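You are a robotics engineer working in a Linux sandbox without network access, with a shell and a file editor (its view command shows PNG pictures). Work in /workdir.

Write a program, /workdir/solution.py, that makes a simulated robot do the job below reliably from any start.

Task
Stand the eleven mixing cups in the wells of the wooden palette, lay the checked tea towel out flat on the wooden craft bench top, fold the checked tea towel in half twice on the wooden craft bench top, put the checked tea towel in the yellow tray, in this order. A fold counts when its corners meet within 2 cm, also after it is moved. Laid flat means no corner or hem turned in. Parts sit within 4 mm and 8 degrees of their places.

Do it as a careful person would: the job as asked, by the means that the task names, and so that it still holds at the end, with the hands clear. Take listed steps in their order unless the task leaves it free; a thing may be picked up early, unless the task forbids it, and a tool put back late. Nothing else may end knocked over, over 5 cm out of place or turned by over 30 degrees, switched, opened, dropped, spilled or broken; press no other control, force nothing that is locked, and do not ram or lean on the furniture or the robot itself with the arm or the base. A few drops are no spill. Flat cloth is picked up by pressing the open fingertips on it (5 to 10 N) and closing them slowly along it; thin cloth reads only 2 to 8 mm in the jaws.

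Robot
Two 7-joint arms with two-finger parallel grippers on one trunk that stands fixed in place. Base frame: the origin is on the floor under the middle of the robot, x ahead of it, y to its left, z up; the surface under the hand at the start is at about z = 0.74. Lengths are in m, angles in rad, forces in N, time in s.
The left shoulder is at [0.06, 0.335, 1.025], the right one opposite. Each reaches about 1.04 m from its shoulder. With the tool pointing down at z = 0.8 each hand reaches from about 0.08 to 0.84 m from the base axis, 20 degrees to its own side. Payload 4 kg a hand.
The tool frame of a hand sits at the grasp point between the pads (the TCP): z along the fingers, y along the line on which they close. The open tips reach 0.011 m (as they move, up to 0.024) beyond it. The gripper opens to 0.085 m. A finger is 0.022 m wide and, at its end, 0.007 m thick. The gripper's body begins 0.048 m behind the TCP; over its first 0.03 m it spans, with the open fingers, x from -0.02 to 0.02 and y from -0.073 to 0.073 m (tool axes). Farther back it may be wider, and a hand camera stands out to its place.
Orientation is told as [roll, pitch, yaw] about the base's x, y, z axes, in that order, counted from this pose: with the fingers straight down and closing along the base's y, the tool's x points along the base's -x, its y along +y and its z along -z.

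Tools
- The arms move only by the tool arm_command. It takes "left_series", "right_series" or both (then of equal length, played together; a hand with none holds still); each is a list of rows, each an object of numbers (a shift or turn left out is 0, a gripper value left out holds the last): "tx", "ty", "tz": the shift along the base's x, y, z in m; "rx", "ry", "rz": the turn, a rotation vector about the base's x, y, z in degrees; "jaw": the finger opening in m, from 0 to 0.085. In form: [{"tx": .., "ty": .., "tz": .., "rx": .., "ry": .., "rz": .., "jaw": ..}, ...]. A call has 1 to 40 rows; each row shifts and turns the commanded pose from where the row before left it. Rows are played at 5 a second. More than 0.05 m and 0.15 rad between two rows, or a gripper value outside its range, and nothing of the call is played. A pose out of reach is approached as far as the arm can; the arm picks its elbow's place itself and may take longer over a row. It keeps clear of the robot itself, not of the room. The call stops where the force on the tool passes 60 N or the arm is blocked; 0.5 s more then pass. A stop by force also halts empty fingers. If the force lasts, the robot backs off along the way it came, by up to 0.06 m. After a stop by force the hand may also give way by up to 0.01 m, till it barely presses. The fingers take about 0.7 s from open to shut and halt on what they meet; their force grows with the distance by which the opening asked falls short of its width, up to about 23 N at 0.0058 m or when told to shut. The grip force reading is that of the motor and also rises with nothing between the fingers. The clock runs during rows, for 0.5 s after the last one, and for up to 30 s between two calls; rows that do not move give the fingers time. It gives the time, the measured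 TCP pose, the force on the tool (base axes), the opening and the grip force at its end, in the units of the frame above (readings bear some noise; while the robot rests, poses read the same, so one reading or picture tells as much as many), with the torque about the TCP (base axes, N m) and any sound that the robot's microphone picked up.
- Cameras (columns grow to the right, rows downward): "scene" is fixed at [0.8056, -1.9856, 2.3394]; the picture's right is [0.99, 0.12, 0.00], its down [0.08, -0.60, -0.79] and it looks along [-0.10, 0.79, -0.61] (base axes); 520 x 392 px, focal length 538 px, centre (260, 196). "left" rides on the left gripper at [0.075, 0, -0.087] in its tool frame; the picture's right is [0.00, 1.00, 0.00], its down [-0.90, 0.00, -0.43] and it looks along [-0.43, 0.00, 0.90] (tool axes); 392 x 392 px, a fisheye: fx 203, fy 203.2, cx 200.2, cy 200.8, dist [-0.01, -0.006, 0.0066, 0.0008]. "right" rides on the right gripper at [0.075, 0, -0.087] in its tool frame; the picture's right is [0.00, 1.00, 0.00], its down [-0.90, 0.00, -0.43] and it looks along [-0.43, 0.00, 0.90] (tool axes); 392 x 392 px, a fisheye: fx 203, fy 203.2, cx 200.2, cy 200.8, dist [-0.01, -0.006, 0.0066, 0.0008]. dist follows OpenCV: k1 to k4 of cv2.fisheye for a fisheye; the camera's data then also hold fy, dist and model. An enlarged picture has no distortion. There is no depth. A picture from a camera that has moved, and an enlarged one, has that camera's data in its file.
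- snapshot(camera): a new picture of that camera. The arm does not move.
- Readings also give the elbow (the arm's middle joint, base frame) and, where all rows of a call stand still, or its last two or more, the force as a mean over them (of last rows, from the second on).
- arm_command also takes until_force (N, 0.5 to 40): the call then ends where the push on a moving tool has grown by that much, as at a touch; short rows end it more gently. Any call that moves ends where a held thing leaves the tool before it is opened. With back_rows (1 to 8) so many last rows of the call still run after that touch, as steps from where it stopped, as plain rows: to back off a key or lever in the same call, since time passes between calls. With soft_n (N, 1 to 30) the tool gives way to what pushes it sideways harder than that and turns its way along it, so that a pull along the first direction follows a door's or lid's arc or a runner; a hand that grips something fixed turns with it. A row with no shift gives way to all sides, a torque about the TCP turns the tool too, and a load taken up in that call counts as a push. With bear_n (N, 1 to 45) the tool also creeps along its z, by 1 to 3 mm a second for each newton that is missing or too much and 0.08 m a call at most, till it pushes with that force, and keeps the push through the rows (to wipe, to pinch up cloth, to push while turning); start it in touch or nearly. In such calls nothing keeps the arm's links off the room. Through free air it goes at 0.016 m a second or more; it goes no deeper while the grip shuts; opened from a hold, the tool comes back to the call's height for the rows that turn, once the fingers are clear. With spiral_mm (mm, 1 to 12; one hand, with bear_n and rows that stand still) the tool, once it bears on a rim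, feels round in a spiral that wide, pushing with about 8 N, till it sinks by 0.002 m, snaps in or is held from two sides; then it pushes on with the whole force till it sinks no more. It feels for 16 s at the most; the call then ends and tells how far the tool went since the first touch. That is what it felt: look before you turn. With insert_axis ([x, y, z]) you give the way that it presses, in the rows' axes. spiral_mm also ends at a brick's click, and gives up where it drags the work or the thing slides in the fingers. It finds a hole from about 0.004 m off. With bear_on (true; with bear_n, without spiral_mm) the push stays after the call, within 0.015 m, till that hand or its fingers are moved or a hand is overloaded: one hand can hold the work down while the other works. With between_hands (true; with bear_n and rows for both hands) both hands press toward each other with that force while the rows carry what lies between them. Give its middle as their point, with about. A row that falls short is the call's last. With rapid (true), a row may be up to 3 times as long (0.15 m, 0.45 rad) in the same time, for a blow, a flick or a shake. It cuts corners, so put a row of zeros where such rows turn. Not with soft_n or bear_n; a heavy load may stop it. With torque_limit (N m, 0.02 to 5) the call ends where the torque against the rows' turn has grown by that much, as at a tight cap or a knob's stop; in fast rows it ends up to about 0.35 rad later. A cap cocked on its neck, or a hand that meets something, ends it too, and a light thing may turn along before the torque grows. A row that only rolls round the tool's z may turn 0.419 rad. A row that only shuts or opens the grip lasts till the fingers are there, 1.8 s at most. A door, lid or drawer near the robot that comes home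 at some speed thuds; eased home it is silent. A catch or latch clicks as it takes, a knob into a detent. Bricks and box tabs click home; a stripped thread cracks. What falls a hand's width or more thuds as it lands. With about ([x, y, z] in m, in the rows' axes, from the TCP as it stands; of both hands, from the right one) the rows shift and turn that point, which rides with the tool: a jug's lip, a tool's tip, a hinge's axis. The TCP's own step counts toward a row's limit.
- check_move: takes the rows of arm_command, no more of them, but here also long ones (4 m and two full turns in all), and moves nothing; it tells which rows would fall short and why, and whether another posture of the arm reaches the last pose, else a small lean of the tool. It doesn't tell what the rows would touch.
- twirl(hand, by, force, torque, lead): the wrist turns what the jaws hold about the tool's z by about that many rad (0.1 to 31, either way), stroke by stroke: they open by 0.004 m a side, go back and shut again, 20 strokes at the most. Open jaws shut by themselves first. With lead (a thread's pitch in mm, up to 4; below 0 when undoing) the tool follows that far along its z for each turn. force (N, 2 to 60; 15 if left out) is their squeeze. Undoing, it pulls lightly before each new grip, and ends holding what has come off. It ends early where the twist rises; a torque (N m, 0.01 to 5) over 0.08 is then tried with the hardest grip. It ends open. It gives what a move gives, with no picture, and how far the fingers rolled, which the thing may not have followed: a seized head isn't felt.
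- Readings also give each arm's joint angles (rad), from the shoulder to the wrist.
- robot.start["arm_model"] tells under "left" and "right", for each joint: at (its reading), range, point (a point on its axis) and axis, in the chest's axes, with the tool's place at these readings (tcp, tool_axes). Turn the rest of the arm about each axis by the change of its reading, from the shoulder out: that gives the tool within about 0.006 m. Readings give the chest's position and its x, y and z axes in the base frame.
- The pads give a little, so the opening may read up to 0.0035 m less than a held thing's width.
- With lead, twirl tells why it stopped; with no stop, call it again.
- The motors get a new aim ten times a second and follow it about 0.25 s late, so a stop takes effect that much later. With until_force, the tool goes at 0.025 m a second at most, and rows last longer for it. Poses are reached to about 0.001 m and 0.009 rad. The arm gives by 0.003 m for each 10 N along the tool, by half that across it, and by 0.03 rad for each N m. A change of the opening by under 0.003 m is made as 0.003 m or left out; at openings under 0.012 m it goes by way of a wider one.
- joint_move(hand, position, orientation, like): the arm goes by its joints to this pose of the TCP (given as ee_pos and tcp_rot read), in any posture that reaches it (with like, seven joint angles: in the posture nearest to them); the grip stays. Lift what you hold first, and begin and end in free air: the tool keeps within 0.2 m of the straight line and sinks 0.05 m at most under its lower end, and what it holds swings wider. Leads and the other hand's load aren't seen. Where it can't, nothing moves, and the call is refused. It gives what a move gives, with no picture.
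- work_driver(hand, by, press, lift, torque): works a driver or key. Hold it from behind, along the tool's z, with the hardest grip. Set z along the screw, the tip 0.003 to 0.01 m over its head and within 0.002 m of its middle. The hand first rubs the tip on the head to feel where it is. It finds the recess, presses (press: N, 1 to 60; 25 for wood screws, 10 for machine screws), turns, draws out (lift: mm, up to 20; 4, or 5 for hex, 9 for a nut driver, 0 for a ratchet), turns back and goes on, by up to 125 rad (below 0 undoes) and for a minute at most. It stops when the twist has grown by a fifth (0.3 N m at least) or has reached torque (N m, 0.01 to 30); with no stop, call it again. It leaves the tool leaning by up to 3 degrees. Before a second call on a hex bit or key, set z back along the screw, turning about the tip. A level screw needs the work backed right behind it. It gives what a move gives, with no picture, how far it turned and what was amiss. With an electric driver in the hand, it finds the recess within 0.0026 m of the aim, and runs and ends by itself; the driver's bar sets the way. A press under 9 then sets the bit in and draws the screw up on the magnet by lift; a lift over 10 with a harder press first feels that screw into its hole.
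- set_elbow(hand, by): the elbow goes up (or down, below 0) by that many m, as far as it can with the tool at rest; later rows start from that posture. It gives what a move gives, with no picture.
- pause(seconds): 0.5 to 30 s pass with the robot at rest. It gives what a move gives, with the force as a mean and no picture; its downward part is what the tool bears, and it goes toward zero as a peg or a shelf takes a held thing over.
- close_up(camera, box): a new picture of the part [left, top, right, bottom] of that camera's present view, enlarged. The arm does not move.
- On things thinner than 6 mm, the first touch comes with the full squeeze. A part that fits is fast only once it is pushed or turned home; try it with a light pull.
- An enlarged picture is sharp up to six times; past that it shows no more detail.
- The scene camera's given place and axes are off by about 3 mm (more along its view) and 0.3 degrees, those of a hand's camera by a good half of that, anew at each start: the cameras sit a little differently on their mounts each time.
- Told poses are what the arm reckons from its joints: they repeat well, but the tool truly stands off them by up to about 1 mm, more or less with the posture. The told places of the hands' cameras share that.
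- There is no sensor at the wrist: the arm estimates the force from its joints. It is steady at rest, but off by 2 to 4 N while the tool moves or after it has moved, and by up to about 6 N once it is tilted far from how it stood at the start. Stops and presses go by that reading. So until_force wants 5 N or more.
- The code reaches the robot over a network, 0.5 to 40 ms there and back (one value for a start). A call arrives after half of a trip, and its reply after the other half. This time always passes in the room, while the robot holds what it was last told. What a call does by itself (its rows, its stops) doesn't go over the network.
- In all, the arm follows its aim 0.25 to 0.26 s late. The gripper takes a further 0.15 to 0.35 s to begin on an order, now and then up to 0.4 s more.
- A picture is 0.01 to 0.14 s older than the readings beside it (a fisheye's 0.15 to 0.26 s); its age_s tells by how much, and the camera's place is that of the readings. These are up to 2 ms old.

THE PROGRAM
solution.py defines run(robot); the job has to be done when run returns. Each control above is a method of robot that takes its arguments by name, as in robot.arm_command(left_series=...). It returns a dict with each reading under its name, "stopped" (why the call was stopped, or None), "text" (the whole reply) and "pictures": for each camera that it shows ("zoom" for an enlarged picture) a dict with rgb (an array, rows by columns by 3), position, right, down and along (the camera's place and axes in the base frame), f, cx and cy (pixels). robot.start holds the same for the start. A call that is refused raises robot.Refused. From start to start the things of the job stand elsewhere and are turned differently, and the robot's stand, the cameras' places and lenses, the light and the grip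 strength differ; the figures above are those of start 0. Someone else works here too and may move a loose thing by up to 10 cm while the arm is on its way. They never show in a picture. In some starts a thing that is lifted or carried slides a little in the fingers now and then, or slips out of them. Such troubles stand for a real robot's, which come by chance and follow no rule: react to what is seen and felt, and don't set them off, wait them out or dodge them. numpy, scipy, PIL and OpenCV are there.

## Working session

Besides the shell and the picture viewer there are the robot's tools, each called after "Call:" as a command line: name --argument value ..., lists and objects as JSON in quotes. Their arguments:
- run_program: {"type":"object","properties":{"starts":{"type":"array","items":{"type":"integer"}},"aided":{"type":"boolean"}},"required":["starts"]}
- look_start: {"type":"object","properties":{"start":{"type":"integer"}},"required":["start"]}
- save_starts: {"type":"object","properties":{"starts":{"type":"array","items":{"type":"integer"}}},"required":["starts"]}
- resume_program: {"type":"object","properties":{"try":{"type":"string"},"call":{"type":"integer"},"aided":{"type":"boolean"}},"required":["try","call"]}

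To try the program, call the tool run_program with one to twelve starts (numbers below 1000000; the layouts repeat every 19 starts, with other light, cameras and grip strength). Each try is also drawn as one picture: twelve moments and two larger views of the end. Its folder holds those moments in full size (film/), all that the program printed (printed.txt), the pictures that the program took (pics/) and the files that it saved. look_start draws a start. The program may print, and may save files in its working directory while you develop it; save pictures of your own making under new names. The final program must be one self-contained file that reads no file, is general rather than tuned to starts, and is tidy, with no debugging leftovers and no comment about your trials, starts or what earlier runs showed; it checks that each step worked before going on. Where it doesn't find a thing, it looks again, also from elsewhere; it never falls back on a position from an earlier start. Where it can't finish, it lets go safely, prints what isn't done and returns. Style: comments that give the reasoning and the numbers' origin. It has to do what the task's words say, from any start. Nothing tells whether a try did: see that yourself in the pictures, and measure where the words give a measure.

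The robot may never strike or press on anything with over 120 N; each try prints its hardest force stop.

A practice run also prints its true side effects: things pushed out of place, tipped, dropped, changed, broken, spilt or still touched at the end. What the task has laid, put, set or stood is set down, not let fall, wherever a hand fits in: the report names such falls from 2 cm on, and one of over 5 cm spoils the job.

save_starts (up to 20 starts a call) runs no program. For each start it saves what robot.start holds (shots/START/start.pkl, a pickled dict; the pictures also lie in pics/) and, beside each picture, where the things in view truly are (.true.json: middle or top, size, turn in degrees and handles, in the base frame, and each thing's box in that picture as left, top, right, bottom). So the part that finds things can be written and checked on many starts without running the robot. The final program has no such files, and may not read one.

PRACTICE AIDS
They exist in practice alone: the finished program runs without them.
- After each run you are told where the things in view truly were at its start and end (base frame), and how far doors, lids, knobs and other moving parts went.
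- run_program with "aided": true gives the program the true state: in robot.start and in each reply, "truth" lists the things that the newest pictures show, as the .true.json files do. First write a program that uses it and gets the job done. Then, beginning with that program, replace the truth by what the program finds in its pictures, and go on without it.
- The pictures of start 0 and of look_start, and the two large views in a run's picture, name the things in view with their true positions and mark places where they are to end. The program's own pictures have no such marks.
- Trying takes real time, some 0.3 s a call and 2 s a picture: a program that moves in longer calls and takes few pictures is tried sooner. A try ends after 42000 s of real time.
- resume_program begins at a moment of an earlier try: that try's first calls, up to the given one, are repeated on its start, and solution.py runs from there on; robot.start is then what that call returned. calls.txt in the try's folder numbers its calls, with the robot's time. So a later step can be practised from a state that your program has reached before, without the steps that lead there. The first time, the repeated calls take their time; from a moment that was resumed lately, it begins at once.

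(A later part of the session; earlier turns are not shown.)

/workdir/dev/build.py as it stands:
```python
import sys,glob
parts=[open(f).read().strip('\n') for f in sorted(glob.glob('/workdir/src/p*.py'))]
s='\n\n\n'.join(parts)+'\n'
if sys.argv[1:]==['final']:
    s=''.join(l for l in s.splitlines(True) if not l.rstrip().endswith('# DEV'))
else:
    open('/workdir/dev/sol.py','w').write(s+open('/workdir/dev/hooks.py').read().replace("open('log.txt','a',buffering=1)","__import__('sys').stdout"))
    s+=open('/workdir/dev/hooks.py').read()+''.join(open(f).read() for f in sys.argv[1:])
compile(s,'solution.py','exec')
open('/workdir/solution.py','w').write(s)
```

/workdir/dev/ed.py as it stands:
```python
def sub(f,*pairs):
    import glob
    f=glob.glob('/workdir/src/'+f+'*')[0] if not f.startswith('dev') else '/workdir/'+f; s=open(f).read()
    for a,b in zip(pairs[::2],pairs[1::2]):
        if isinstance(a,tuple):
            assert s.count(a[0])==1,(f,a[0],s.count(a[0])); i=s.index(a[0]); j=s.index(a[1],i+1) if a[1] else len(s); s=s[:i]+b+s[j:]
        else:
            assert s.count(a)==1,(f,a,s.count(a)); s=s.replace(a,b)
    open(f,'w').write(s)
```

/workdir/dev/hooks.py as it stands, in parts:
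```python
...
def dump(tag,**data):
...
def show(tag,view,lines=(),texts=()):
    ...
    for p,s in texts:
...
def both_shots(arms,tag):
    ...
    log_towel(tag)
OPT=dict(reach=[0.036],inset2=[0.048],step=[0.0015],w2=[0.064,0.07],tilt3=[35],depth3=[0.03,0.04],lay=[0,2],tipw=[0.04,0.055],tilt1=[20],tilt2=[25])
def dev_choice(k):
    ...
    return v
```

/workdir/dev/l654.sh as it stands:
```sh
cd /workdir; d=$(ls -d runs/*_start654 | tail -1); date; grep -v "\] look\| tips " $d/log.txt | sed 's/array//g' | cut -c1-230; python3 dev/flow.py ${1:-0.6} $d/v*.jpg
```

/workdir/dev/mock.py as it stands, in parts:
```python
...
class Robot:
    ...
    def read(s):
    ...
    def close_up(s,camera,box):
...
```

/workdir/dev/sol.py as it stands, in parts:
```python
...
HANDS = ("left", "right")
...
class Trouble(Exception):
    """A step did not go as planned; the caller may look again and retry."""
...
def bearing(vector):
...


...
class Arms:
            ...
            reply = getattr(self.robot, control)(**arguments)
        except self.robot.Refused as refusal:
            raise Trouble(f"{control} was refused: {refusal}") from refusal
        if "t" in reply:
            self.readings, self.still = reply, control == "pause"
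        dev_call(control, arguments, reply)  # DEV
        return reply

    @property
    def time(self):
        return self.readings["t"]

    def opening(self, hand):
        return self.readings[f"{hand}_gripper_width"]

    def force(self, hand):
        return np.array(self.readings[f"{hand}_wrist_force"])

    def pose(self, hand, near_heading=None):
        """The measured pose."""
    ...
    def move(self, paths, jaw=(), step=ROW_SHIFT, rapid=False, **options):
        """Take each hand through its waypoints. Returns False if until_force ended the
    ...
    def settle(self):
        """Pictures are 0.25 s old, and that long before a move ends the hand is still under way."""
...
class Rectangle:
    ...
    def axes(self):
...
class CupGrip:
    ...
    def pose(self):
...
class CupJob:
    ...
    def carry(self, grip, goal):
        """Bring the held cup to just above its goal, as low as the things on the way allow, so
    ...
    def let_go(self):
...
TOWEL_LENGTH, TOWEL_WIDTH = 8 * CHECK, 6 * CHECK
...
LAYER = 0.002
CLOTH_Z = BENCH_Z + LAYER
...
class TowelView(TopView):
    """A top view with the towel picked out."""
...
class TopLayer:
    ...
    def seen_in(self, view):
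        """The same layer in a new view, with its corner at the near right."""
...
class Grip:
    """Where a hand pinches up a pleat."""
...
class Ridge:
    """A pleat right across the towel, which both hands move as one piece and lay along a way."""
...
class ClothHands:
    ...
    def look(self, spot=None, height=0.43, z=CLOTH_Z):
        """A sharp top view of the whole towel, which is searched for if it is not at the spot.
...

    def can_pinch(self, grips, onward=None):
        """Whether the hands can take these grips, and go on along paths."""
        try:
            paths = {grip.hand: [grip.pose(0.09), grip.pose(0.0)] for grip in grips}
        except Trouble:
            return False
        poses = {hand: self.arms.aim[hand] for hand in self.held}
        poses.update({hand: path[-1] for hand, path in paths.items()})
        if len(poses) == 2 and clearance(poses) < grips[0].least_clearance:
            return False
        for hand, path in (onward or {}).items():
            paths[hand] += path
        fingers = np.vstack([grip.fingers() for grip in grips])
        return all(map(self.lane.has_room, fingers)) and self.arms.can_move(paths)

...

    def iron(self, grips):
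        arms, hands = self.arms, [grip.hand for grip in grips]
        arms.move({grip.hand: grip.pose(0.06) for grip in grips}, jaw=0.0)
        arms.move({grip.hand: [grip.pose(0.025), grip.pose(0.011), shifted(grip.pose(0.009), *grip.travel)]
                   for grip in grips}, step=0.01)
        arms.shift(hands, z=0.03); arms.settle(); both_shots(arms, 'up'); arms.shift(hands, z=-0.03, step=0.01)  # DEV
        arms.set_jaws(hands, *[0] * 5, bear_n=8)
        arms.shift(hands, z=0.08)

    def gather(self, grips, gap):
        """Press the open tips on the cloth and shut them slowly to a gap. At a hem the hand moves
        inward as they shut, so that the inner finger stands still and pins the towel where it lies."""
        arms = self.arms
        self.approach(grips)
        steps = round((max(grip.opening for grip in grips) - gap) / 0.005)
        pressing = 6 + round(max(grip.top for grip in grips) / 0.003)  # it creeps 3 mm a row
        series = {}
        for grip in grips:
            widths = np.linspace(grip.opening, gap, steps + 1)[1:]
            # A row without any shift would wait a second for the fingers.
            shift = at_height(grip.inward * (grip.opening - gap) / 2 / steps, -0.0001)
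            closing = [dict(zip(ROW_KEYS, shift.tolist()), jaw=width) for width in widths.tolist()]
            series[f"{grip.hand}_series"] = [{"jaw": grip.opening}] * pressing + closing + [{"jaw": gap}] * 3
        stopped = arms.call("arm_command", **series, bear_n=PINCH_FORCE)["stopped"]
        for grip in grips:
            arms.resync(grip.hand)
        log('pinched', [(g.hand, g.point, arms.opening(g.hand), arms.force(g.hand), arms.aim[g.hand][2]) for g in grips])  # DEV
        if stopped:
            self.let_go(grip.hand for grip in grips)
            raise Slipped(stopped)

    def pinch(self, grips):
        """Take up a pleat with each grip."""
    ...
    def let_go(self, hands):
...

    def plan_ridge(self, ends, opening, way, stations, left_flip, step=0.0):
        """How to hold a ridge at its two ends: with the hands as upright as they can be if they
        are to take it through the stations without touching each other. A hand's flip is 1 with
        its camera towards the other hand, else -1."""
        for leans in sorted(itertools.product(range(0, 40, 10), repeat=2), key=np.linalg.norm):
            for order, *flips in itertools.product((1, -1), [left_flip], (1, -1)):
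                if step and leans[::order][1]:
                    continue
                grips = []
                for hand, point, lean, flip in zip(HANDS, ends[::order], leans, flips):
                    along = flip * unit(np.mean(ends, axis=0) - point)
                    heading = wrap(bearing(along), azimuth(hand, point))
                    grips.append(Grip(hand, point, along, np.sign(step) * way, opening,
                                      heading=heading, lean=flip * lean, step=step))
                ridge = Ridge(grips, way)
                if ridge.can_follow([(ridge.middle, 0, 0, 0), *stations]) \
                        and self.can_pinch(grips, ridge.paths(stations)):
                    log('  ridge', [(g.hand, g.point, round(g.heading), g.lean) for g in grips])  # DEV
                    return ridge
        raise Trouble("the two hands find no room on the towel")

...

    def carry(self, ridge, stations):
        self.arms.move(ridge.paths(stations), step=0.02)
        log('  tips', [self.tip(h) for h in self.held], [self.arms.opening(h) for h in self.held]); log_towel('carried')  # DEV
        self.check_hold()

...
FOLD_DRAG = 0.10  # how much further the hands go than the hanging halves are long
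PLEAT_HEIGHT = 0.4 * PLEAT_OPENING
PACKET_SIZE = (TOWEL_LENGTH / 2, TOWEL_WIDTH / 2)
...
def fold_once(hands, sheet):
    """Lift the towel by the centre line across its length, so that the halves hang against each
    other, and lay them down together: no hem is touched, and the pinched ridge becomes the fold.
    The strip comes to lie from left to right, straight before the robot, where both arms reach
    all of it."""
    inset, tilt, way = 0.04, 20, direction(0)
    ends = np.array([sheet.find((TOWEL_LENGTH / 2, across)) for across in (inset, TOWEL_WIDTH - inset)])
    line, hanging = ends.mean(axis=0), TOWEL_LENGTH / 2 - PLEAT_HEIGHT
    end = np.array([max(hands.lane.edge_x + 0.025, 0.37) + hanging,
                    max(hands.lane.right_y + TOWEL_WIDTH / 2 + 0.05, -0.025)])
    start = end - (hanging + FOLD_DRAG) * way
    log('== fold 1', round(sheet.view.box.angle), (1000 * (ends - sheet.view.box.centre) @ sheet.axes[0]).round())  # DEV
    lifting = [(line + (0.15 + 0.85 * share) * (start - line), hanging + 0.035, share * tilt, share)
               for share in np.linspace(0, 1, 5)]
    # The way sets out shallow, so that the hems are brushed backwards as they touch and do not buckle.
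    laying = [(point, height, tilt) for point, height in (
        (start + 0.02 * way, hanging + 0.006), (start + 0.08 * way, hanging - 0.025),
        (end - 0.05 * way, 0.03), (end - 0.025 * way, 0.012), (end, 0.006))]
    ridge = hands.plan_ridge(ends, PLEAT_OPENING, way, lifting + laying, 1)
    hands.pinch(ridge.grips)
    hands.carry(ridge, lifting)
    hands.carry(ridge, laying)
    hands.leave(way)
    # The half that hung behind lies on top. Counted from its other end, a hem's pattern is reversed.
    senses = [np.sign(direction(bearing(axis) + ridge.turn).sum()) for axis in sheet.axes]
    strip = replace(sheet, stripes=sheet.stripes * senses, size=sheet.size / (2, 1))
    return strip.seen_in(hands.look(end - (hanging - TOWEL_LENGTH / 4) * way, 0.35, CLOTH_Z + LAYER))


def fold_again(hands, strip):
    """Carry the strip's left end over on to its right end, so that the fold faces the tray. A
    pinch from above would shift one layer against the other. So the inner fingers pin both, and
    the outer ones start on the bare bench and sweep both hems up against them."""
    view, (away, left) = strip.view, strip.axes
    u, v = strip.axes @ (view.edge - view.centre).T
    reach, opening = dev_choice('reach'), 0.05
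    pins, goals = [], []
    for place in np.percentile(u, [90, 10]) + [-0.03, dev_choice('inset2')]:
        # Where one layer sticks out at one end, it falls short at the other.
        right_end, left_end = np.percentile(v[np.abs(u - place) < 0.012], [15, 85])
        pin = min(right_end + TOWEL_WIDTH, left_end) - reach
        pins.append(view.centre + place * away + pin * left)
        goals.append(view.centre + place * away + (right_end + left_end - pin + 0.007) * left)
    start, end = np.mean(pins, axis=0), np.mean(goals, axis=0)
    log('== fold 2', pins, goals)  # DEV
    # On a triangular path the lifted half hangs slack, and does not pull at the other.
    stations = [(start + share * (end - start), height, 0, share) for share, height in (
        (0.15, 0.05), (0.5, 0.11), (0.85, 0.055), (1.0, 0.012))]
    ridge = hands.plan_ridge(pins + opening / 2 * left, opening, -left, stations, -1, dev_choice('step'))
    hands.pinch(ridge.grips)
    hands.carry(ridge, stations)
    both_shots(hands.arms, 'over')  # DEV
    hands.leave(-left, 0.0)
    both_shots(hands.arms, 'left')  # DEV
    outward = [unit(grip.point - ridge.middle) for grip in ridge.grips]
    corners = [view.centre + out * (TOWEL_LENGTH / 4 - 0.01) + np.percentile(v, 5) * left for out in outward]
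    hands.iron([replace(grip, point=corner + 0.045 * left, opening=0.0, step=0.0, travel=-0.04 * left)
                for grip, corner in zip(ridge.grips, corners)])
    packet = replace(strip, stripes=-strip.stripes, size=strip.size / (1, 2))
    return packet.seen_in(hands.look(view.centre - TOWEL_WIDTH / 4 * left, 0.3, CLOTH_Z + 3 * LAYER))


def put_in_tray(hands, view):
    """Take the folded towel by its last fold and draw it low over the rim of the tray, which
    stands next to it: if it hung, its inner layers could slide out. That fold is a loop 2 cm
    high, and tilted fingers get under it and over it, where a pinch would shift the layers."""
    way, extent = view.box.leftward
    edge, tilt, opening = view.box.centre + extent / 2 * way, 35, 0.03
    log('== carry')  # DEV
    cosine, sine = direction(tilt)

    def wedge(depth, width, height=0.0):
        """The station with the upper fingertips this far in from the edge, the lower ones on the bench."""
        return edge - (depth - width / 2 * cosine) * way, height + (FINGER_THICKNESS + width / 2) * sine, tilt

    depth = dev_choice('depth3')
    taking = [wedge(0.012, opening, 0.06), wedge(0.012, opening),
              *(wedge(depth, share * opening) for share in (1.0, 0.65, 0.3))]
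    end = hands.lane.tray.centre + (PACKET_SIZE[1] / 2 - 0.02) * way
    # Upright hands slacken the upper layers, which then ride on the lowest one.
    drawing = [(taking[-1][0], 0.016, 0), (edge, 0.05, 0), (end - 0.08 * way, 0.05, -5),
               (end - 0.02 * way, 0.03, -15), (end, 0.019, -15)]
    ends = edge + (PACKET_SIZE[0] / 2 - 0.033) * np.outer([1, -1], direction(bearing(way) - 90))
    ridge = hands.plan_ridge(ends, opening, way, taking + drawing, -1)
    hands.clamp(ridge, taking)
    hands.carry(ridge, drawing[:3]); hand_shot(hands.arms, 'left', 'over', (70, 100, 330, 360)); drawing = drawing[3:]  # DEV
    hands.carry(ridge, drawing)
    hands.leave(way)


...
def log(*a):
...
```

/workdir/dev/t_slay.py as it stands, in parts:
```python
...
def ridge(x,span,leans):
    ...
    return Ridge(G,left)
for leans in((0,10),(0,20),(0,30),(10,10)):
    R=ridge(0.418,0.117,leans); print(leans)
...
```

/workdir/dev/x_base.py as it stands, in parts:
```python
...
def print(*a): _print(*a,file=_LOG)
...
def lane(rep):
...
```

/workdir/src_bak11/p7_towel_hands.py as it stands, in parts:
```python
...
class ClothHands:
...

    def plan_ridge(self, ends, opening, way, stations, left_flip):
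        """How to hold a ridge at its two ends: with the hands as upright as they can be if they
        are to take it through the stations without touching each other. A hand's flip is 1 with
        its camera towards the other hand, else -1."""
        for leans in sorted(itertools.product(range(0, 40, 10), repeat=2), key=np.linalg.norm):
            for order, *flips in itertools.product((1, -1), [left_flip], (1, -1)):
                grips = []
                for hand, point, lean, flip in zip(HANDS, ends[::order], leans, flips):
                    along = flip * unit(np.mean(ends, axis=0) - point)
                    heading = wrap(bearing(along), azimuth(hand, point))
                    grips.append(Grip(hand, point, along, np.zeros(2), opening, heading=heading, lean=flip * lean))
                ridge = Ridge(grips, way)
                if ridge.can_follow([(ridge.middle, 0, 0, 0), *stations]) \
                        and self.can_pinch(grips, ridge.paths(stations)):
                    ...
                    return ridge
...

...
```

```bash
cd /workdir && cat > dev/strips.py <<'E'
# fold 1: top minus bottom corner at right and left end (u along x, v along y), hanging and laid
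import sys,glob,re,numpy as np
from numpy import array
np.set_printoptions(linewidth=200,suppress=True,legacy='1.25')
def C(l): return np.array(eval(l[l.index('[['):l.index(']]')+2]))
f=lambda a:' '.join(f'{v*1000:3.0f}' for v in a)
for d in sorted(sum((glob.glob(f'/workdir/runs/{r}_*') for r in sys.argv[1:]),[])):
    L=open(d+'/log.txt').read().splitlines()
    for i,l in enumerate(L):
        if '== fold 1' not in l: continue
        try:
            s=C([x for x in L[:i] if 'TRUE' in x][-1])
            R=L[i+1:i+25]; R=R[:next((j for j,x in enumerate(R) if 'RESULT' in x or 'TROUBLE' in x),25)]
            T=[C(x) for x in R if 'TRUE' in x]; P=[eval(x.split('pinched')[1]) for x in R if 'pinched' in x][0]; G=[eval(x.split('ridge')[1]) for x in R if ' ridge ' in x][0]
            if len(T)<3: continue
        except Exception: continue
        a=(s[1]-s[0]+s[2]-s[3])[:2]; a/=np.linalg.norm(a); b=(s[3]-s[0]+s[2]-s[1])[:2]; b/=np.linalg.norm(b); face=np.sign(a[0]*b[1]-a[1]*b[0])
        def skew(c):
            e=(c[3]+c[2]-c[0]-c[1]); e/=np.linalg.norm(e); return [(c[1]-c[0])@e,(c[2]-c[3])@e]
        e=T[-1]; top=1 if e[[1,2],2].sum()>e[[0,3],2].sum() else -1
        P=sorted(P,key=lambda p:p[1]@b); m=[(s[0]+s[1])[:2]/2,(s[2]+s[3])[:2]/2]
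        print(d[-12:].replace('_start','/'),l.split()[0][1:].rjust(3),f'face {face:2.0f} long{"xy"[int(abs(a[1])>0.7)]} lean',[g[3] for g in G],'off',f([(p[1]-q)@a for p,q in zip(P,m)]),'w',' '.join(f'{p[2]*1000:.1f}' for p in P),'| flat',f(skew(s)),'| hang',f(skew(T[0])),'dz',f([T[0][1,2]-T[0][0,2],T[0][2,2]-T[0][3,2]]),'| laid',f(skew(e)),'du',f([e[1,0]-e[0,0],e[2,0]-e[3,0]]),'top',top)
E
python3 dev/strips.py 019 026 027 036 044 050
```

```text
/019/81   9 face -1 longy lean [10, 0] off   1  -1 w 2.0 2.0 | flat   2   1 | hang   6   3 dz  -5  -5 | laid   3   8 du  -1   1 top -1
026/570 422 face -1 longy lean [0, 0] off  -1  -1 w 1.9 1.9 | flat  -7  -1 | hang  -4   5 dz  -2  -5 | laid  -2   4 du   0  -3 top -1
026/574 357 face -1 longx lean [0, 0] off  -1  -1 w 2.9 1.9 | flat  -2  -1 | hang   1   6 dz   2   2 | laid  -0   3 du   2   0 top 1
026/578 301 face -1 longy lean [10, 0] off  -0   1 w 2.0 2.0 | flat  -6  -2 | hang   3   5 dz  -1  -6 | laid  -2   5 du   2  -2 top -1
027/609 147 face -1 longy lean [0, -10] off   1  -1 w 3.1 2.0 | flat  -3  -2 | hang   3   7 dz  -3  -7 | laid  -1   2 du   0  -4 top -1
027/612 119 face -1 longy lean [0, 0] off   5   2 w 2.0 4.0 | flat  -4   7 | hang   5   6 dz   8   4 | laid  -2   2 du   3  -1 top 1
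027/614 105 face -1 longy lean [0, 0] off   2  -2 w 2.0 2.0 | flat  13  14 | hang   7  18 dz  -2  -2 | laid   8  11 du   1   3 top -1
027/616 179 face -1 longy lean [10, -10] off   4  -3 w 4.2 1.9 | flat   8  12 | hang   0  16 dz  -2 -13 | laid   1  10 du   1 -11 top -1
027/617 190 face -1 longy lean [0, 0] off  -2  -1 w 2.0 2.0 | flat  -6  -1 | hang   1  -2 dz   1   0 | laid  -2  -2 du  -5  -7 top -1
027/619 130 face -1 longy lean [10, 0] off   1   1 w 3.9 4.4 | flat  -8  -4 | hang   4   4 dz  -4  -5 | laid  -3   3 du   0  -2 top -1
027/624 172 face  1 longy lean [0, 0] off   0  -2 w 3.1 3.5 | flat  14  19 | hang  12  22 dz  -4 -11 | laid   6  20 du   3  -2 top -1
027/626 209 face -1 longy lean [0, 0] off   0  -3 w 4.2 4.6 | flat   3   3 | hang  12  15 dz  -4   8 | laid   9  12 du   0  16 top -1
027/633 194 face -1 longy lean [0, 0] off  -1  -3 w 2.4 2.0 | flat   6   6 | hang   3  12 dz   1  -3 | laid   1   4 du   2   0 top -1
036/648 425 face -1 longy lean [20, 0] off  -1   2 w 1.9 2.4 | flat  -4  -4 | hang  14  11 dz   0  10 | laid  12   7 du  -3   0 top 1
036/649 341 face -1 longy lean [0, -10] off  -1  -4 w 1.9 1.9 | flat   1   0 | hang   0   6 dz  -5  -5 | laid   2  10 du  -2  -2 top -1
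036/653 403 face -1 longy lean [0, 0] off   1  -1 w 2.0 2.0 | flat   2   1 | hang  -0  14 dz  -2  -3 | laid  -5   2 du   1   1 top -1
036/653 630 face -1 longy lean [0, 0] off   4   1 w 2.0 2.0 | flat  -3   0 | hang  -1   5 dz   9   3 | laid   1  -2 du   7  -1 top 1
036/654 324 face -1 longy lean [10, -10] off   3  -1 w 3.2 2.0 | flat   8   6 | hang  12   5 dz  -1  -5 | laid   8  12 du  -1   0 top -1
036/654 550 face  1 longy lean [10, -10] off  -1  -2 w 3.2 4.4 | flat   2   7 | hang   1   3 dz   6   3 | laid   3  -2 du   0  -3 top 1
036/656 337 face -1 longy lean [10, -10] off  -1  -2 w 2.0 2.0 | flat  -2   1 | hang   4  13 dz  -7  -2 | laid   2   8 du  -4   2 top -1
036/656 465 face  1 longx lean [0, 0] off  -1  -1 w 2.0 2.0 | flat   5  11 | hang  11  15 dz  -1   5 | laid   9   8 du  -5   0 top 1
036/656 606 face  1 longy lean [20, 0] off   3   1 w 2.0 2.0 | flat   2  16 | hang   3  21 dz  -4  -2 | laid  -1   9 du  -2   2 top -1
036/657 322 face -1 longy lean [10, 0] off   1  -1 w 4.0 2.0 | flat  -3  -2 | hang   4   1 dz   1  -6 | laid  -3   2 du   5  -3 top -1
036/657 639 face -1 longy lean [10, 0] off   2  -0 w 2.0 2.0 | flat   2   8 | hang   6  16 dz   2   2 | laid   7   7 du  -2   0 top 1
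036/658 381 face -1 longy lean [0, 0] off  -0  -2 w 2.0 2.0 | flat   0  -2 | hang  -2   2 dz   4   3 | laid  -1  -1 du   0  -2 top 1
036/658 554 face -1 longx lean [0, 0] off   3   3 w 3.2 2.4 | flat  -1   8 | hang   6  12 dz   3   2 | laid   5   6 du   0   0 top 1
036/659 314 face -1 longy lean [0, 0] off  -0  -1 w 1.9 1.9 | flat  -0  -9 | hang  -2  -5 dz   3   2 | laid   0  -2 du  -8  -5 top 1
036/661 466 face -1 longy lean [10, -10] off   1  -0 w 1.9 1.9 | flat  -2  -8 | hang  -5  -2 dz  -4  -4 | laid  -1  -0 du  -1  -1 top -1
036/662 323 face -1 longy lean [0, 0] off  -0  -1 w 2.0 2.0 | flat  -5  -4 | hang  -6   2 dz   4   3 | laid  -0  -0 du  -5  -4 top 1
036/662 618 face -1 longy lean [0, 0] off   2   0 w 2.0 2.0 | flat   7   4 | hang   7   6 dz   5   6 | laid   8   1 du  -5  -6 top 1
036/663 427 face  1 longy lean [0, 0] off   4  -0 w 2.0 2.0 | flat  -2   5 | hang  -6   4 dz   6   2 | laid  -1  -2 du  -2  -8 top 1
036/663 642 face -1 longy lean [0, 0] off   1  -3 w 2.0 2.9 | flat   9  18 | hang   8  14 dz   4   0 | laid   7  19 du  -7 -18 top 1
044/654   9 face -1 longy lean [10, -10] off   0  -3 w 2.0 4.0 | flat   8   6 | hang  17   9 dz  -2  -5 | laid   6  12 du   0  -2 top -1
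050/654   9 face -1 longy lean [10, -10] off   0  -3 w 2.4 4.0 | flat   8   6 | hang  15  11 dz  -2  -6 | laid   8  12 du   0  -1 top -1
```

```bash
cd /workdir && sed -i 's/for leans in((0,10),(0,20),(0,30),(10,10)):/for leans in((15,10),(20,10),(20,0),(25,5)):/' dev/t_slay.py && python3 dev/t_slay.py; ls runs/048_start654/film
```

```text
(15, 10)
0.28 -0.20:[10,25]-21   -0.16:[5,20]-6     -0.12:[0,10]9      -0.08:[-10,5]22    -0.04:[-20,5]34    0.00:[-40,0]44     0.04:[-40,-5]51    0.08:[-40,-10]55   0.12:[-40,-15]59   0.16:[-40,-25]59  
0.20 -0.20:[-15,35]14   -0.16:[-25,30]20   -0.12:[-30,30]27   -0.08:[-35,20]35   -0.04:[-40,15]43   0.00:[-40,10]52    0.04:[-40,5]59     0.08:[-40,0]59     0.12:[-40,-10]59   0.16:[-40,-15]59  
0.11 -0.20:[-20,30]48   -0.16:[-30,25]59   -0.12:[-35,25]59   -0.08:[-40,20]59   -0.04:[-40,20]59   0.00:[-40,15]59    0.04:[-40,15]59    0.08:[-40,5]59     0.12:[-40,0]59     0.16:[-40,-10]59  
0.00 -0.20:[-20,20]59   -0.16:[-30,15]59   -0.12:[-40,15]59   -0.08:[-40,10]59   -0.04:[-40,10]59   0.00:[-40,5]59     0.04:[-40,5]59     0.08:[-40,0]59     0.12:[-40,0]59     0.16:[-40,-5]59   
(20, 10)
0.28 -0.20:[10,25]-11   -0.16:[0,20]5      -0.12:[-10,10]20   -0.08:[-25,5]35    -0.04:[-40,5]47    0.00:[-40,0]57     0.04:[-40,-5]62    0.08:[-40,-10]65   0.12:[-40,-15]65   0.16:[-40,-25]65  
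0.20 -0.20:[-5,35]16    -0.16:[-15,30]33   -0.12:[-35,30]44   -0.08:[-40,20]52   -0.04:[-40,15]60   0.00:[-40,10]65    0.04:[-40,5]65     0.08:[-40,0]65     0.12:[-40,-10]65   0.16:[-40,-15]65  
0.11 -0.20:[-25,25]40   -0.16:[-30,20]55   -0.12:[-40,20]65   -0.08:[-40,20]65   -0.04:[-40,15]65   0.00:[-40,15]65    0.04:[-40,10]65    0.08:[-40,5]65     0.12:[-40,0]65     0.16:[-40,-10]65  
0.00 -0.20:[-25,30]65   -0.16:[-35,30]65   -0.12:[-40,25]65   -0.08:[-40,10]65   -0.04:[-40,20]65   0.00:[-40,15]65    0.04:[-40,15]65    0.08:[-40,10]65    0.12:[-40,5]65     0.16:[-40,-5]65   
(20, 0)
0.28 -0.20:[10,40]-8    -0.16:[0,40]3      -0.12:[-10,30]14   -0.08:[-30,25]24   -0.04:[-40,20]34   0.00:[-40,15]44    0.04:[-40,5]50     0.08:[-40,0]52     0.12:[-40,-5]51    0.16:[-40,-15]52  
0.20 -0.20:[-20,35]28   -0.16:[-25,30]33   -0.12:[-35,30]39   -0.08:[-40,30]45   -0.04:[-40,25]51   0.00:[-40,25]52    0.04:[-40,20]52    0.08:[-40,10]52    0.12:[-40,5]52     0.16:[-40,-5]52   
0.11 -0.20:[-25,25]52   -0.16:[-30,20]52   -0.12:[-40,20]52   -0.08:[-40,20]52   -0.04:[-40,15]52   0.00:[-40,15]52    0.04:[-40,10]52    0.08:[-40,10]52    0.12:[-40,10]52    0.16:[-40,0]52    
0.00 -0.20:[-25,30]52   -0.16:[-35,30]52   -0.12:[-40,25]52   -0.08:[-40,10]52   -0.04:[-40,20]52   0.00:[-40,15]52    0.04:[-40,15]52    0.08:[-40,15]52    0.12:[-40,10]52    0.16:[-40,5]52    
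(25, 5)
0.28 -0.20:[0,35]5      -0.16:[-10,30]18   -0.12:[-20,20]31   -0.08:[-35,15]44   -0.04:[-40,10]57   0.00:[-40,5]65     0.04:[-40,0]65     0.08:[-40,-5]65    0.12:[-40,-10]65   0.16:[-40,-20]65  
0.20 -0.20:[-10,30]25   -0.16:[-25,30]43   -0.12:[-40,25]60   -0.08:[-40,25]65   -0.04:[-40,25]65   0.00:[-40,15]65    0.04:[-40,10]65    0.08:[-40,5]65     0.12:[-40,-5]65    0.16:[-40,-10]65  
0.11 -0.20:[-25,40]44   -0.16:[-35,40]62   -0.12:[-40,35]65   -0.08:[-40,30]65   -0.04:[-40,15]65   0.00:[-40,15]65    0.04:[-40,10]65    0.08:[-40,10]65    0.12:[-40,5]65     0.16:[-40,-5]65   
0.00 -0.20:[-30,40]65   -0.16:[-35,40]65   -0.12:[-40,35]65   -0.08:[-40,30]65   -0.04:[-40,25]65   0.00:[-40,25]65    0.04:[-40,20]65    0.08:[-40,15]65    0.12:[-40,10]65    0.16:[-40,0]65    
00_411s.png
01_411s.png
02_440s.png
03_440s.png
04_440s.png
05_463s.png
06_463s.png
07_488s.png
08_488s.png
09_488s.png
10_504s.png
11_504s.png
```

View /workdir/runs/048_start654/film.png

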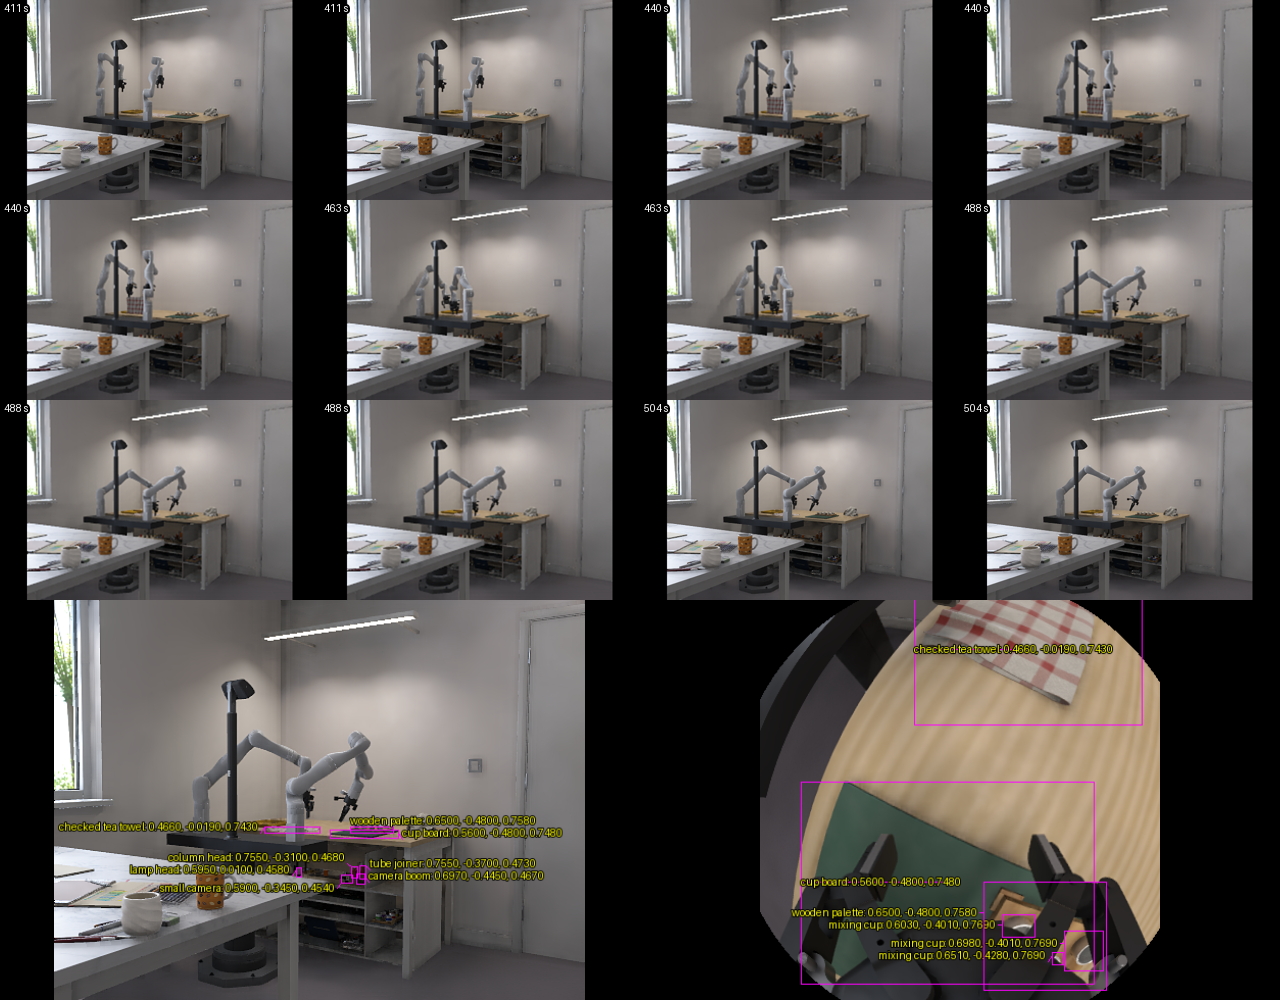

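```bash
cd /workdir && cp -r src src_bak13 && cp src_bak12/p7* src/ && python3 - <<'E'
import sys; sys.path.insert(0,'dev')
from ed import sub
sub('p7',
'stations, left_flip, step=0.0):','stations, left_flip):',
('                    grips.append(Grip(hand, point, along, np.sign(step)','                ridge = Ridge(grips, way)'),
'''                    grips.append(Grip(hand, point, along, np.zeros(2), opening,
                                      heading=heading, lean=flip * lean))
''',
('    def iron(self, grips):','    def gather('),'',
'''    def carry(self, ridge, stations):
        self.arms.move(ridge.paths(stations), step=0.02)
''','''    def carry(self, paths):
        self.arms.move(paths, step=0.02)
''')
sub('p6',
'''    @property
    def share(self):
''','''    def corner_facing(self, *ways):
        """Where the outermost hems that face two ways would meet."""
        local = self.edge @ np.transpose(ways)
        near = np.linalg.norm(local - local[local.sum(axis=1).argmax()], axis=1) < 0.04
        return np.percentile(local[near], 80, axis=0) @ np.array(ways)

    @property
    def share(self):
''')
sub('p8',
'hands.carry(ridge, lifting)','hands.carry(ridge.paths(lifting))',
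'hands.carry(ridge, laying)','hands.carry(ridge.paths(laying))',
'hands.carry(ridge, drawing[:3])','hands.carry(ridge.paths(drawing[:3]))',
'hands.carry(ridge, drawing)\n','hands.carry(ridge.paths(drawing))\n',
('def fold_again(','def put_in_tray('),
'''def fold_again(hands, strip):
    """Hang the strip by its right end, lay its tail towards the left and bring that end back on
    to it, so that the fold faces the tray. The gripped half thus keeps the same side up: turned
    over, the grips' creases would make its corners stand up."""
    (away, left), opening, reach = strip.axes, 0.05, dev_choice('reach')
    corners = np.array([strip.view.corner_facing(out, -left) for out in (-away, away)])
    pins = corners + np.outer([dev_choice('inset2'), -0.03], away) + reach * left
    log('== fold 2', corners, pins)  # DEV
    # A pinch from above would squeeze the lower layer out. So the inner fingers pin both layers,
    # and the outer ones start on the bare bench and sweep both hems up against them. That works
    # only upright, but at the far end the layers are joined, and that hand leans to make room.
    grips = [Grip(hand, pin - opening / 2 * left, away, left, opening,
                  heading=bearing(away) + turn, lean=lean, step=0.0015)
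             for hand, pin, turn, lean in zip(HANDS, pins, (-180, 0), (0, -10))]

    def paths(points, *stations):
        """Through (leftward shift, height). High up, the near hand leans clear of the far arm."""
        return {grip.hand: [replace(grip, point=point + shift * left, opening=0.0, step=0.0,
                                    lean=grip.lean or -70 * height).pose(height)
                            for shift, height in stations] for grip, point in zip(grips, points)}

    hanging, half = TOWEL_WIDTH - reach, TOWEL_WIDTH / 2 - reach
    start = pins + (HANG_Y - pins[0, 1]) * left
    lifting = paths(start, (0.0, 0.1), (0.0, hanging + 0.025))
    laying = paths(start, (0.02, hanging + 0.004), (0.08, hanging - 0.03), (0.25, half), (0.18, half - 0.01))
    if not hands.can_pinch(grips, {hand: lifting[hand] + laying[hand] for hand in HANDS}):
        raise Trouble("the two hands find no room on the strip")
    hands.pinch(grips)
    hands.carry(lifting)
    both_shots(hands.arms, 'hang')  # DEV
    hands.carry(laying)
    tail = np.array([hands.glance(hand, spot).corner_facing(out, -left)
                     for hand, spot, out in zip(HANDS, start + 0.05 * left, (-away, away))])
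    moved = (tail - corners) @ strip.axes.T
    moved[1, 0] = moved[0, 0]  # the hands keep their distance
    log('tail', tail, moved)  # DEV
    hands.carry(paths(pins + moved @ strip.axes, (0.035, 0.055), (0.0, 0.014)))
    both_shots(hands.arms, 'over')  # DEV
    hands.let_go(HANDS)
    hands.arms.settle(); both_shots(hands.arms, 'left')  # DEV
    packet = replace(strip, size=strip.size / (1, 2))
    return packet.seen_in(hands.look(tail.mean(axis=0) + TOWEL_WIDTH / 4 * left, 0.3, CLOTH_Z + 3 * LAYER))


''',
'PLEAT_HEIGHT = ','HANG_Y = -0.12    # further right, raised hands cannot stand one behind the other\nPLEAT_HEIGHT = ')
sub('p7','''    def can_pinch(self, grips, onward=None):
''','''    def glance(self, hand, spot):
        """A top view of the towel around a spot, from where the hand is."""
        low, high, z = spot - 0.08, spot + 0.08, CLOTH_Z + LAYER
        pictures = [self.eyes.close_up(hand, low, high, z)]
        view = TowelView(pictures, low, high, self.lane.edge_x, z)
        dump('glance', pictures=pictures, low=low, high=high, edge_x=self.lane.edge_x); DEV['n'] -= 1; show('glance', view, [(view.edge, (255, 0, 0))])  # DEV
        return view

    def can_pinch(self, grips, onward=None):
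''')
sub('dev/hooks.py','reach=[0.036]','reach=[0.037]')
E
python3 dev/build.py dev/y10.py && KIN=1 N=22 python3 dev/mock.py 654 exp | tail -42
```

```text
[29 55s 17r] pinched [('left', array([ 0.4251, -0.1603]), 0.003, array([0, 0, 0]), 0.7657117151903288), ('right', array([ 0.5413, -0.156 ]), 0.003, array([0, 0, 0]), 0.76
[31 55s 19r]   TRUE shut [[0.572, -0.168, 0.741], [0.562, 0.125, 0.741], [0.367, 0.118, 0.741], [0.377, -0.175, 0.741]] 1 0.74
[32 56s 19r]   lifted [0.003, 0.003]
[33 60s 19r]   tips [array([ 0.4237, -0.12  ,  1.0246]), array([ 0.5399, -0.1157,  1.0227])] [0.003, 0.003]
[33 60s 19r]   TRUE carried [[0.572, -0.168, 0.741], [0.562, 0.125, 0.741], [0.367, 0.118, 0.741], [0.377, -0.175, 0.741]] 1 0.74
[35 60s 22r]   TRUE hang [[0.572, -0.168, 0.741], [0.562, 0.125, 0.741], [0.367, 0.118, 0.741], [0.377, -0.175, 0.741]] 1 0.74
[36 64s 22r]   tips [array([0.4175, 0.0599, 0.8404]), array([0.5337, 0.0642, 0.8413])] [0.003, 0.003]
[36 64s 22r]   TRUE carried [[0.572, -0.168, 0.741], [0.562, 0.125, 0.741], [0.367, 0.118, 0.741], [0.377, -0.175, 0.741]] 1 0.74
[39 65s 24r] tail [[ 0.3759 -0.1509]
 [ 0.5723 -0.1452]] [[-0.0008  0.0231]
 [-0.0008  0.0218]]
[40 68s 24r]   tips [array([ 0.4226, -0.1122,  0.754 ]), array([ 0.5389, -0.1093,  0.7559])] [0.003, 0.003]
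[40 68s 24r]   TRUE carried [[0.572, -0.168, 0.741], [0.562, 0.125, 0.741], [0.367, 0.118, 0.741], [0.377, -0.175, 0.741]] 1 0.74
[42 68s 27r]   TRUE over [[0.572, -0.168, 0.741], [0.562, 0.125, 0.741], [0.367, 0.118, 0.741], [0.377, -0.175, 0.741]] 1 0.74
[47 70s 29r]   TRUE left [[0.572, -0.168, 0.741], [0.562, 0.125, 0.741], [0.367, 0.118, 0.741], [0.377, -0.175, 0.741]] 1 0.74
[57 75s 36r] look [([0.368, 0.116], 0, 0.04), ([0.56, 0.122], 1, 0.08), ([0.568, -0.163], 2, 0.27)] hems [4.0, 6.0, 4.0, 6.0]
[57 75s 36r]   TRUE  [[0.572, -0.168, 0.741], [0.562, 0.125, 0.741], [0.367, 0.118, 0.741], [0.377, -0.175, 0.741]] 1 0.74
[57 75s 36r]   layers [[2.0, 2.0], [16.0, 1.0], [16.0, 5.0]]
[57 75s 36r] RESULT est 14.7
[57 75s 36r] RESULT [195. 195.] share 0.481 body [45. 92.] box [46. 93.]
3 clear 0.342 | l [0.42  0.34  1.006] span,q5,q6,q6,q7,ely [0.51 0.02 1.24 1.39 1.58 0.34] | r [ 0.57  -0.161  1.059] span,q5,q6,q6,q7,ely [ 0.65  0.17  1.41  1.61  1.14 -0.3 ]
11 clear 0.040 | l [ 0.437 -0.094  0.83 ] span,q5,q6,q6,q7,ely [0.55 0.17 0.84 1.18 1.35 0.34] | r [ 0.65  -0.086  0.828] span,q5,q6,q6,q7,ely [ 0.65  0.16  1.22  1.57  1.02 -0.2 ]
12 clear 0.052 | l [ 0.437 -0.094  0.745] span,q5,q6,q6,q7,ely [0.55 0.14 0.66 0.78 1.06 0.09] | r [ 0.65  -0.086  0.743] span,q5,q6,q6,q7,ely [ 0.65  0.04  1.05  1.15  0.33 -0.19]
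13 clear 0.070 | l [ 0.437 -0.094  0.745] span,q5,q6,q6,q7,ely [0.54 0.14 0.66 0.66 1.06 0.07] | r [ 0.65  -0.086  0.743] span,q5,q6,q6,q7,ely [ 0.64  0.04  1.05  1.05  0.33 -0.19]
14 clear 0.063 | l [ 0.437 -0.094  0.765] span,q5,q6,q6,q7,ely [0.54 0.14 0.68 0.7  1.06 0.08] | r [ 0.65  -0.086  0.763] span,q5,q6,q6,q7,ely [ 0.64  0.04  1.07  1.09  0.33 -0.19]
15 clear 0.021 | l [0.274 0.081 0.956] span,q5,q6,q6,q7,ely [0.57 0.27 0.74 1.22 1.08 0.3 ] | r [ 0.274 -0.131  0.954] span,q5,q6,q6,q7,ely [ 0.66  0.25  1.11  1.45  1.95 -0.19]
16 clear 0.095 | l [0.553 0.081 0.747] span,q5,q6,q6,q7,ely [0.64 0.26 1.13 1.28 1.27 0.3 ] | r [ 0.553 -0.131  0.746] span,q5,q6,q6,q7,ely [ 0.64  0.36  1.26  1.39  1.92 -0.17]
17 clear 0.095 | l [0.553 0.081 0.747] span,q5,q6,q6,q7,ely [0.64 0.14 1.28 1.28 1.27 0.25] | r [ 0.553 -0.131  0.746] span,q5,q6,q6,q7,ely [ 0.64  0.36  1.39  1.39  1.69 -0.17]
18 clear 0.095 | l [0.613 0.081 0.837] span,q5,q6,q6,q7,ely [0.7  0.13 1.32 1.68 1.26 0.25] | r [ 0.613 -0.131  0.836] span,q5,q6,q6,q7,ely [ 0.71  0.36  1.43  1.78  1.77 -0.18]
19 clear 0.104 | l [0.42  0.34  1.006] span,q5,q6,q6,q7,ely [0.69 0.13 1.24 1.62 1.59 0.34] | r [ 0.472 -0.1    0.979] span,q5,q6,q6,q7,ely [ 0.7   0.34  1.27  1.74  1.64 -0.2 ]
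27 clear 0.007 | l [ 0.425 -0.16   0.828] span,q5,q6,q6,q7,ely [0.64 0.42 1.06 1.24 1.93 0.34] | r [ 0.541 -0.156  0.83 ] span,q5,q6,q6,q7,ely [ 0.58  0.15  1.17  1.25  0.82 -0.25]
28 clear 0.017 | l [ 0.425 -0.16   0.743] span,q5,q6,q6,q7,ely [0.63 0.46 1.07 1.17 1.91 0.1 ] | r [ 0.541 -0.156  0.745] span,q5,q6,q6,q7,ely [ 0.57  0.1   1.    1.11  0.21 -0.24]
29 clear 0.030 | l [ 0.424 -0.135  0.742] span,q5,q6,q6,q7,ely [0.63 0.47 1.01 1.07 1.89 0.1 ] | r [ 0.54  -0.131  0.744] span,q5,q6,q6,q7,ely [ 0.57  0.1   1.    1.01  0.24 -0.22]
32 clear 0.026 | l [ 0.424 -0.135  0.762] span,q5,q6,q6,q7,ely [0.61 0.46 1.03 1.05 1.9  0.11] | r [ 0.54  -0.131  0.764] span,q5,q6,q6,q7,ely [ 0.58  0.1   1.03  1.05  0.24 -0.22]
33 clear 0.010 | l [ 0.424 -0.12   1.024] span,q5,q6,q6,q7,ely [0.61 0.56 1.05 1.33 1.89 0.17] | r [ 0.54  -0.116  1.022] span,q5,q6,q6,q7,ely [ 0.67  0.1   1.09  1.73  0.34 -0.22]
36 clear 0.017 | l [0.418 0.06  0.84 ] span,q5,q6,q6,q7,ely [0.6  0.57 0.64 1.28 2.08 0.29] | r [0.534 0.064 0.841] span,q5,q6,q6,q7,ely [ 0.7   0.11  1.47  1.71  0.69 -0.08]
40 clear 0.028 | l [ 0.423 -0.112  0.754] span,q5,q6,q6,q7,ely [0.58 0.46 0.79 0.93 2.02 0.24] | r [ 0.539 -0.109  0.755] span,q5,q6,q6,q7,ely [ 0.67  0.11  1.06  1.42  0.55 -0.13]
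43 clear 0.028 | l [ 0.423 -0.112  0.754] span,q5,q6,q6,q7,ely [0.58 0.42 0.93 0.93 1.93 0.13] | r [ 0.539 -0.109  0.755] span,q5,q6,q6,q7,ely [ 0.59  0.08  1.06  1.06  0.31 -0.2 ]
44 clear 0.008 | l [ 0.423 -0.112  0.834] span,q5,q6,q6,q7,ely [0.59 0.41 0.97 1.1  1.96 0.15] | r [ 0.539 -0.109  0.835] span,q5,q6,q6,q7,ely [ 0.6   0.08  1.11  1.24  0.32 -0.21]
48 clear 0.026 | l [0.42  0.34  1.006] span,q5,q6,q6,q7,ely [0.57 0.34 1.02 1.24 1.88 0.34] | r [ 0.472 -0.15   0.929] span,q5,q6,q6,q7,ely [ 0.59  0.18  1.1   1.22  0.99 -0.22]
51 clear 0.223 | l [0.42  0.34  1.006] span,q5,q6,q6,q7,ely [0.48 0.01 1.24 1.24 1.59 0.34] | r [ 0.467 -0.06   0.929] span,q5,q6,q6,q7,ely [ 0.55  0.21  1.16  1.16  0.81 -0.26]
mock time 75.30000000000003
```

Call:
resume_program --try "036_start654" --call 324 --aided true

```text
start 654: the program ran to its end; ended at 454 s after 27 calls; force stops 0; side effects: towel tray was pushed out of place; picture: runs/051_start654/film.png
truly, at the start (base frame, m): mixing cup middle [0.413, -0.396, 0.764], turned -87.0 degrees; mixing cup middle [0.418, -0.447, 0.764], turned -90.0 degrees; mixing cup middle [0.418, -0.513, 0.764], turned -90.0 degrees; mixing cup middle [0.418, -0.579, 0.764], turned -90.0 degrees; mixing cup middle [0.474, -0.414, 0.764], turned -90.0 degrees; mixing cup middle [0.474, -0.48, 0.764], turned -90.0 degrees; mixing cup middle [0.474, -0.546, 0.764], turned -90.0 degrees; mixing cup middle [0.539, -0.359, 0.764], turned 171.0 degrees; mixing cup middle [0.534, -0.467, 0.764], turned -54.0 degrees; mixing cup middle [0.469, -0.598, 0.764], turned -20.0 degrees; mixing cup middle [0.53, -0.579, 0.764], turned -90.0 degrees; checked tea towel middle [0.652, -0.197, 0.759], its own corners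 [[0.615, -0.238, 0.741], [0.587, -0.115, 0.741], [0.631, -0.101, 0.741], [0.739, -0.264, 0.741]], 32% lying open; wooden craft bench top top [0.745, -0.155, 0.74], turned -90.0 degrees; towel tray top [0.614, 0.079, 0.744], turned -119.0 degrees; yellow tray middle [0.614, 0.079, 0.752], turned -119.0 degrees; cup board middle [0.56, -0.48, 0.748], turned -90.0 degrees
truly, at the end (base frame, m): mixing cup middle [0.603, -0.401, 0.769], turned -87.0 degrees; mixing cup middle [0.603, -0.557, 0.769], turned -44.0 degrees; mixing cup middle [0.602, -0.454, 0.769], turned -90.0 degrees; mixing cup middle [0.602, -0.506, 0.769], turned -90.0 degrees; mixing cup middle [0.651, -0.532, 0.769], turned -90.0 degrees; mixing cup middle [0.651, -0.48, 0.769], turned -44.0 degrees; mixing cup middle [0.651, -0.428, 0.769], turned -20.0 degrees; checked tea towel middle [0.467, -0.025, 0.742], its own corners [[0.372, 0.126, 0.742], [0.372, 0.118, 0.741], [0.377, -0.179, 0.741], [0.376, -0.167, 0.746]], 51% lying open; wooden craft bench top top [0.745, -0.155, 0.74], turned -90.0 degrees; towel tray top [0.614, 0.278, 0.744], turned -90.0 degrees; yellow tray middle [0.614, 0.278, 0.752], turned -90.0 degrees
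```

```bash
cd /workdir && sh dev/l654.sh 0.9
```

```text
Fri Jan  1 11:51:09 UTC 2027
[9 413s 17r]   TRUE  [[0.399, -0.301, 0.741], [0.398, 0.086, 0.741], [0.689, 0.096, 0.749], [0.692, -0.298, 0.743]] 0.97 0.749
[9 413s 17r] == fold 1 -89 [-2. -3.]
[10 413s 24r]   !! check_move  left hand would fall short: row 5 (row 5: the arm would meet the other arm; short by 0.019 m and 0.0 rad; another posture of the arm reaches the last pose)
[11 413s 25r]   ridge [('left', ([ 0.4401, -0.1068]), 1, 10), ('right', ([ 0.6529, -0.1043]), 1, -10)]
[14 429s 240r] pinched [('left', ([ 0.4401, -0.1068]), 0.0028, ([-0.1,  1.6, 10.1]), 0.7667), ('right', ([ 0.6529, -0.1043]), 0.0048, ([0.1, 0.3, 8.5]), 0.7655)]
[15 430s 266r]   lifted [0.0024, 0.002]
[16 438s 390r]   TRUE carried [[0.27, 0.117, 0.774], [0.27, 0.101, 0.773], [0.273, -0.167, 0.77], [0.248, -0.158, 0.777]] 0.1 0.97
[17 442s 473r]   TRUE carried [[0.373, 0.126, 0.742], [0.372, 0.118, 0.741], [0.377, -0.179, 0.741], [0.377, -0.167, 0.746]] 0.48 0.763
[26 452s 515r]   TRUE  [[0.372, 0.126, 0.742], [0.372, 0.118, 0.741], [0.377, -0.179, 0.741], [0.376, -0.167, 0.746]] 0.51 0.754
[26 452s 515r] RESULT [ 8. 13.] share 0.507 body [1. 3.] box [2. 8.]
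[26 452s 515r] True [ 1. -1.] {}
[26 452s 515r] == fold 2 [[ 0.3749 -0.1771]
 [ 0.5696 -0.1738]] [[ 0.4224 -0.1395]
 [ 0.5391 -0.1372]]
[27 452s 519r]   !! check_move  left hand would fall short: row 6 (row 6: the arm would meet the other arm; short by 0.06 m and 0.087 rad; another posture of the arm reaches the last pose)
[27 452s 519r] CRASH Traceback (most recent call last):
  File "solution.py", line 2316, in run
    try: experiment(setup(robot))
         ~~~~~~~~~~^^^^^^^^^^^^^^
  File "solution.py", line 2320, in experiment
    packet=fold_again(job.hands,strip); job.may_start_afresh=lambda:False; job.check_folds(packet)
  File "solution.py", line 2050, in fold_again
    raise Trouble("the two hands find no room on the strip")
<run_path>.Trouble: the two hands find no room on the strip

(314, 726, 3)
```

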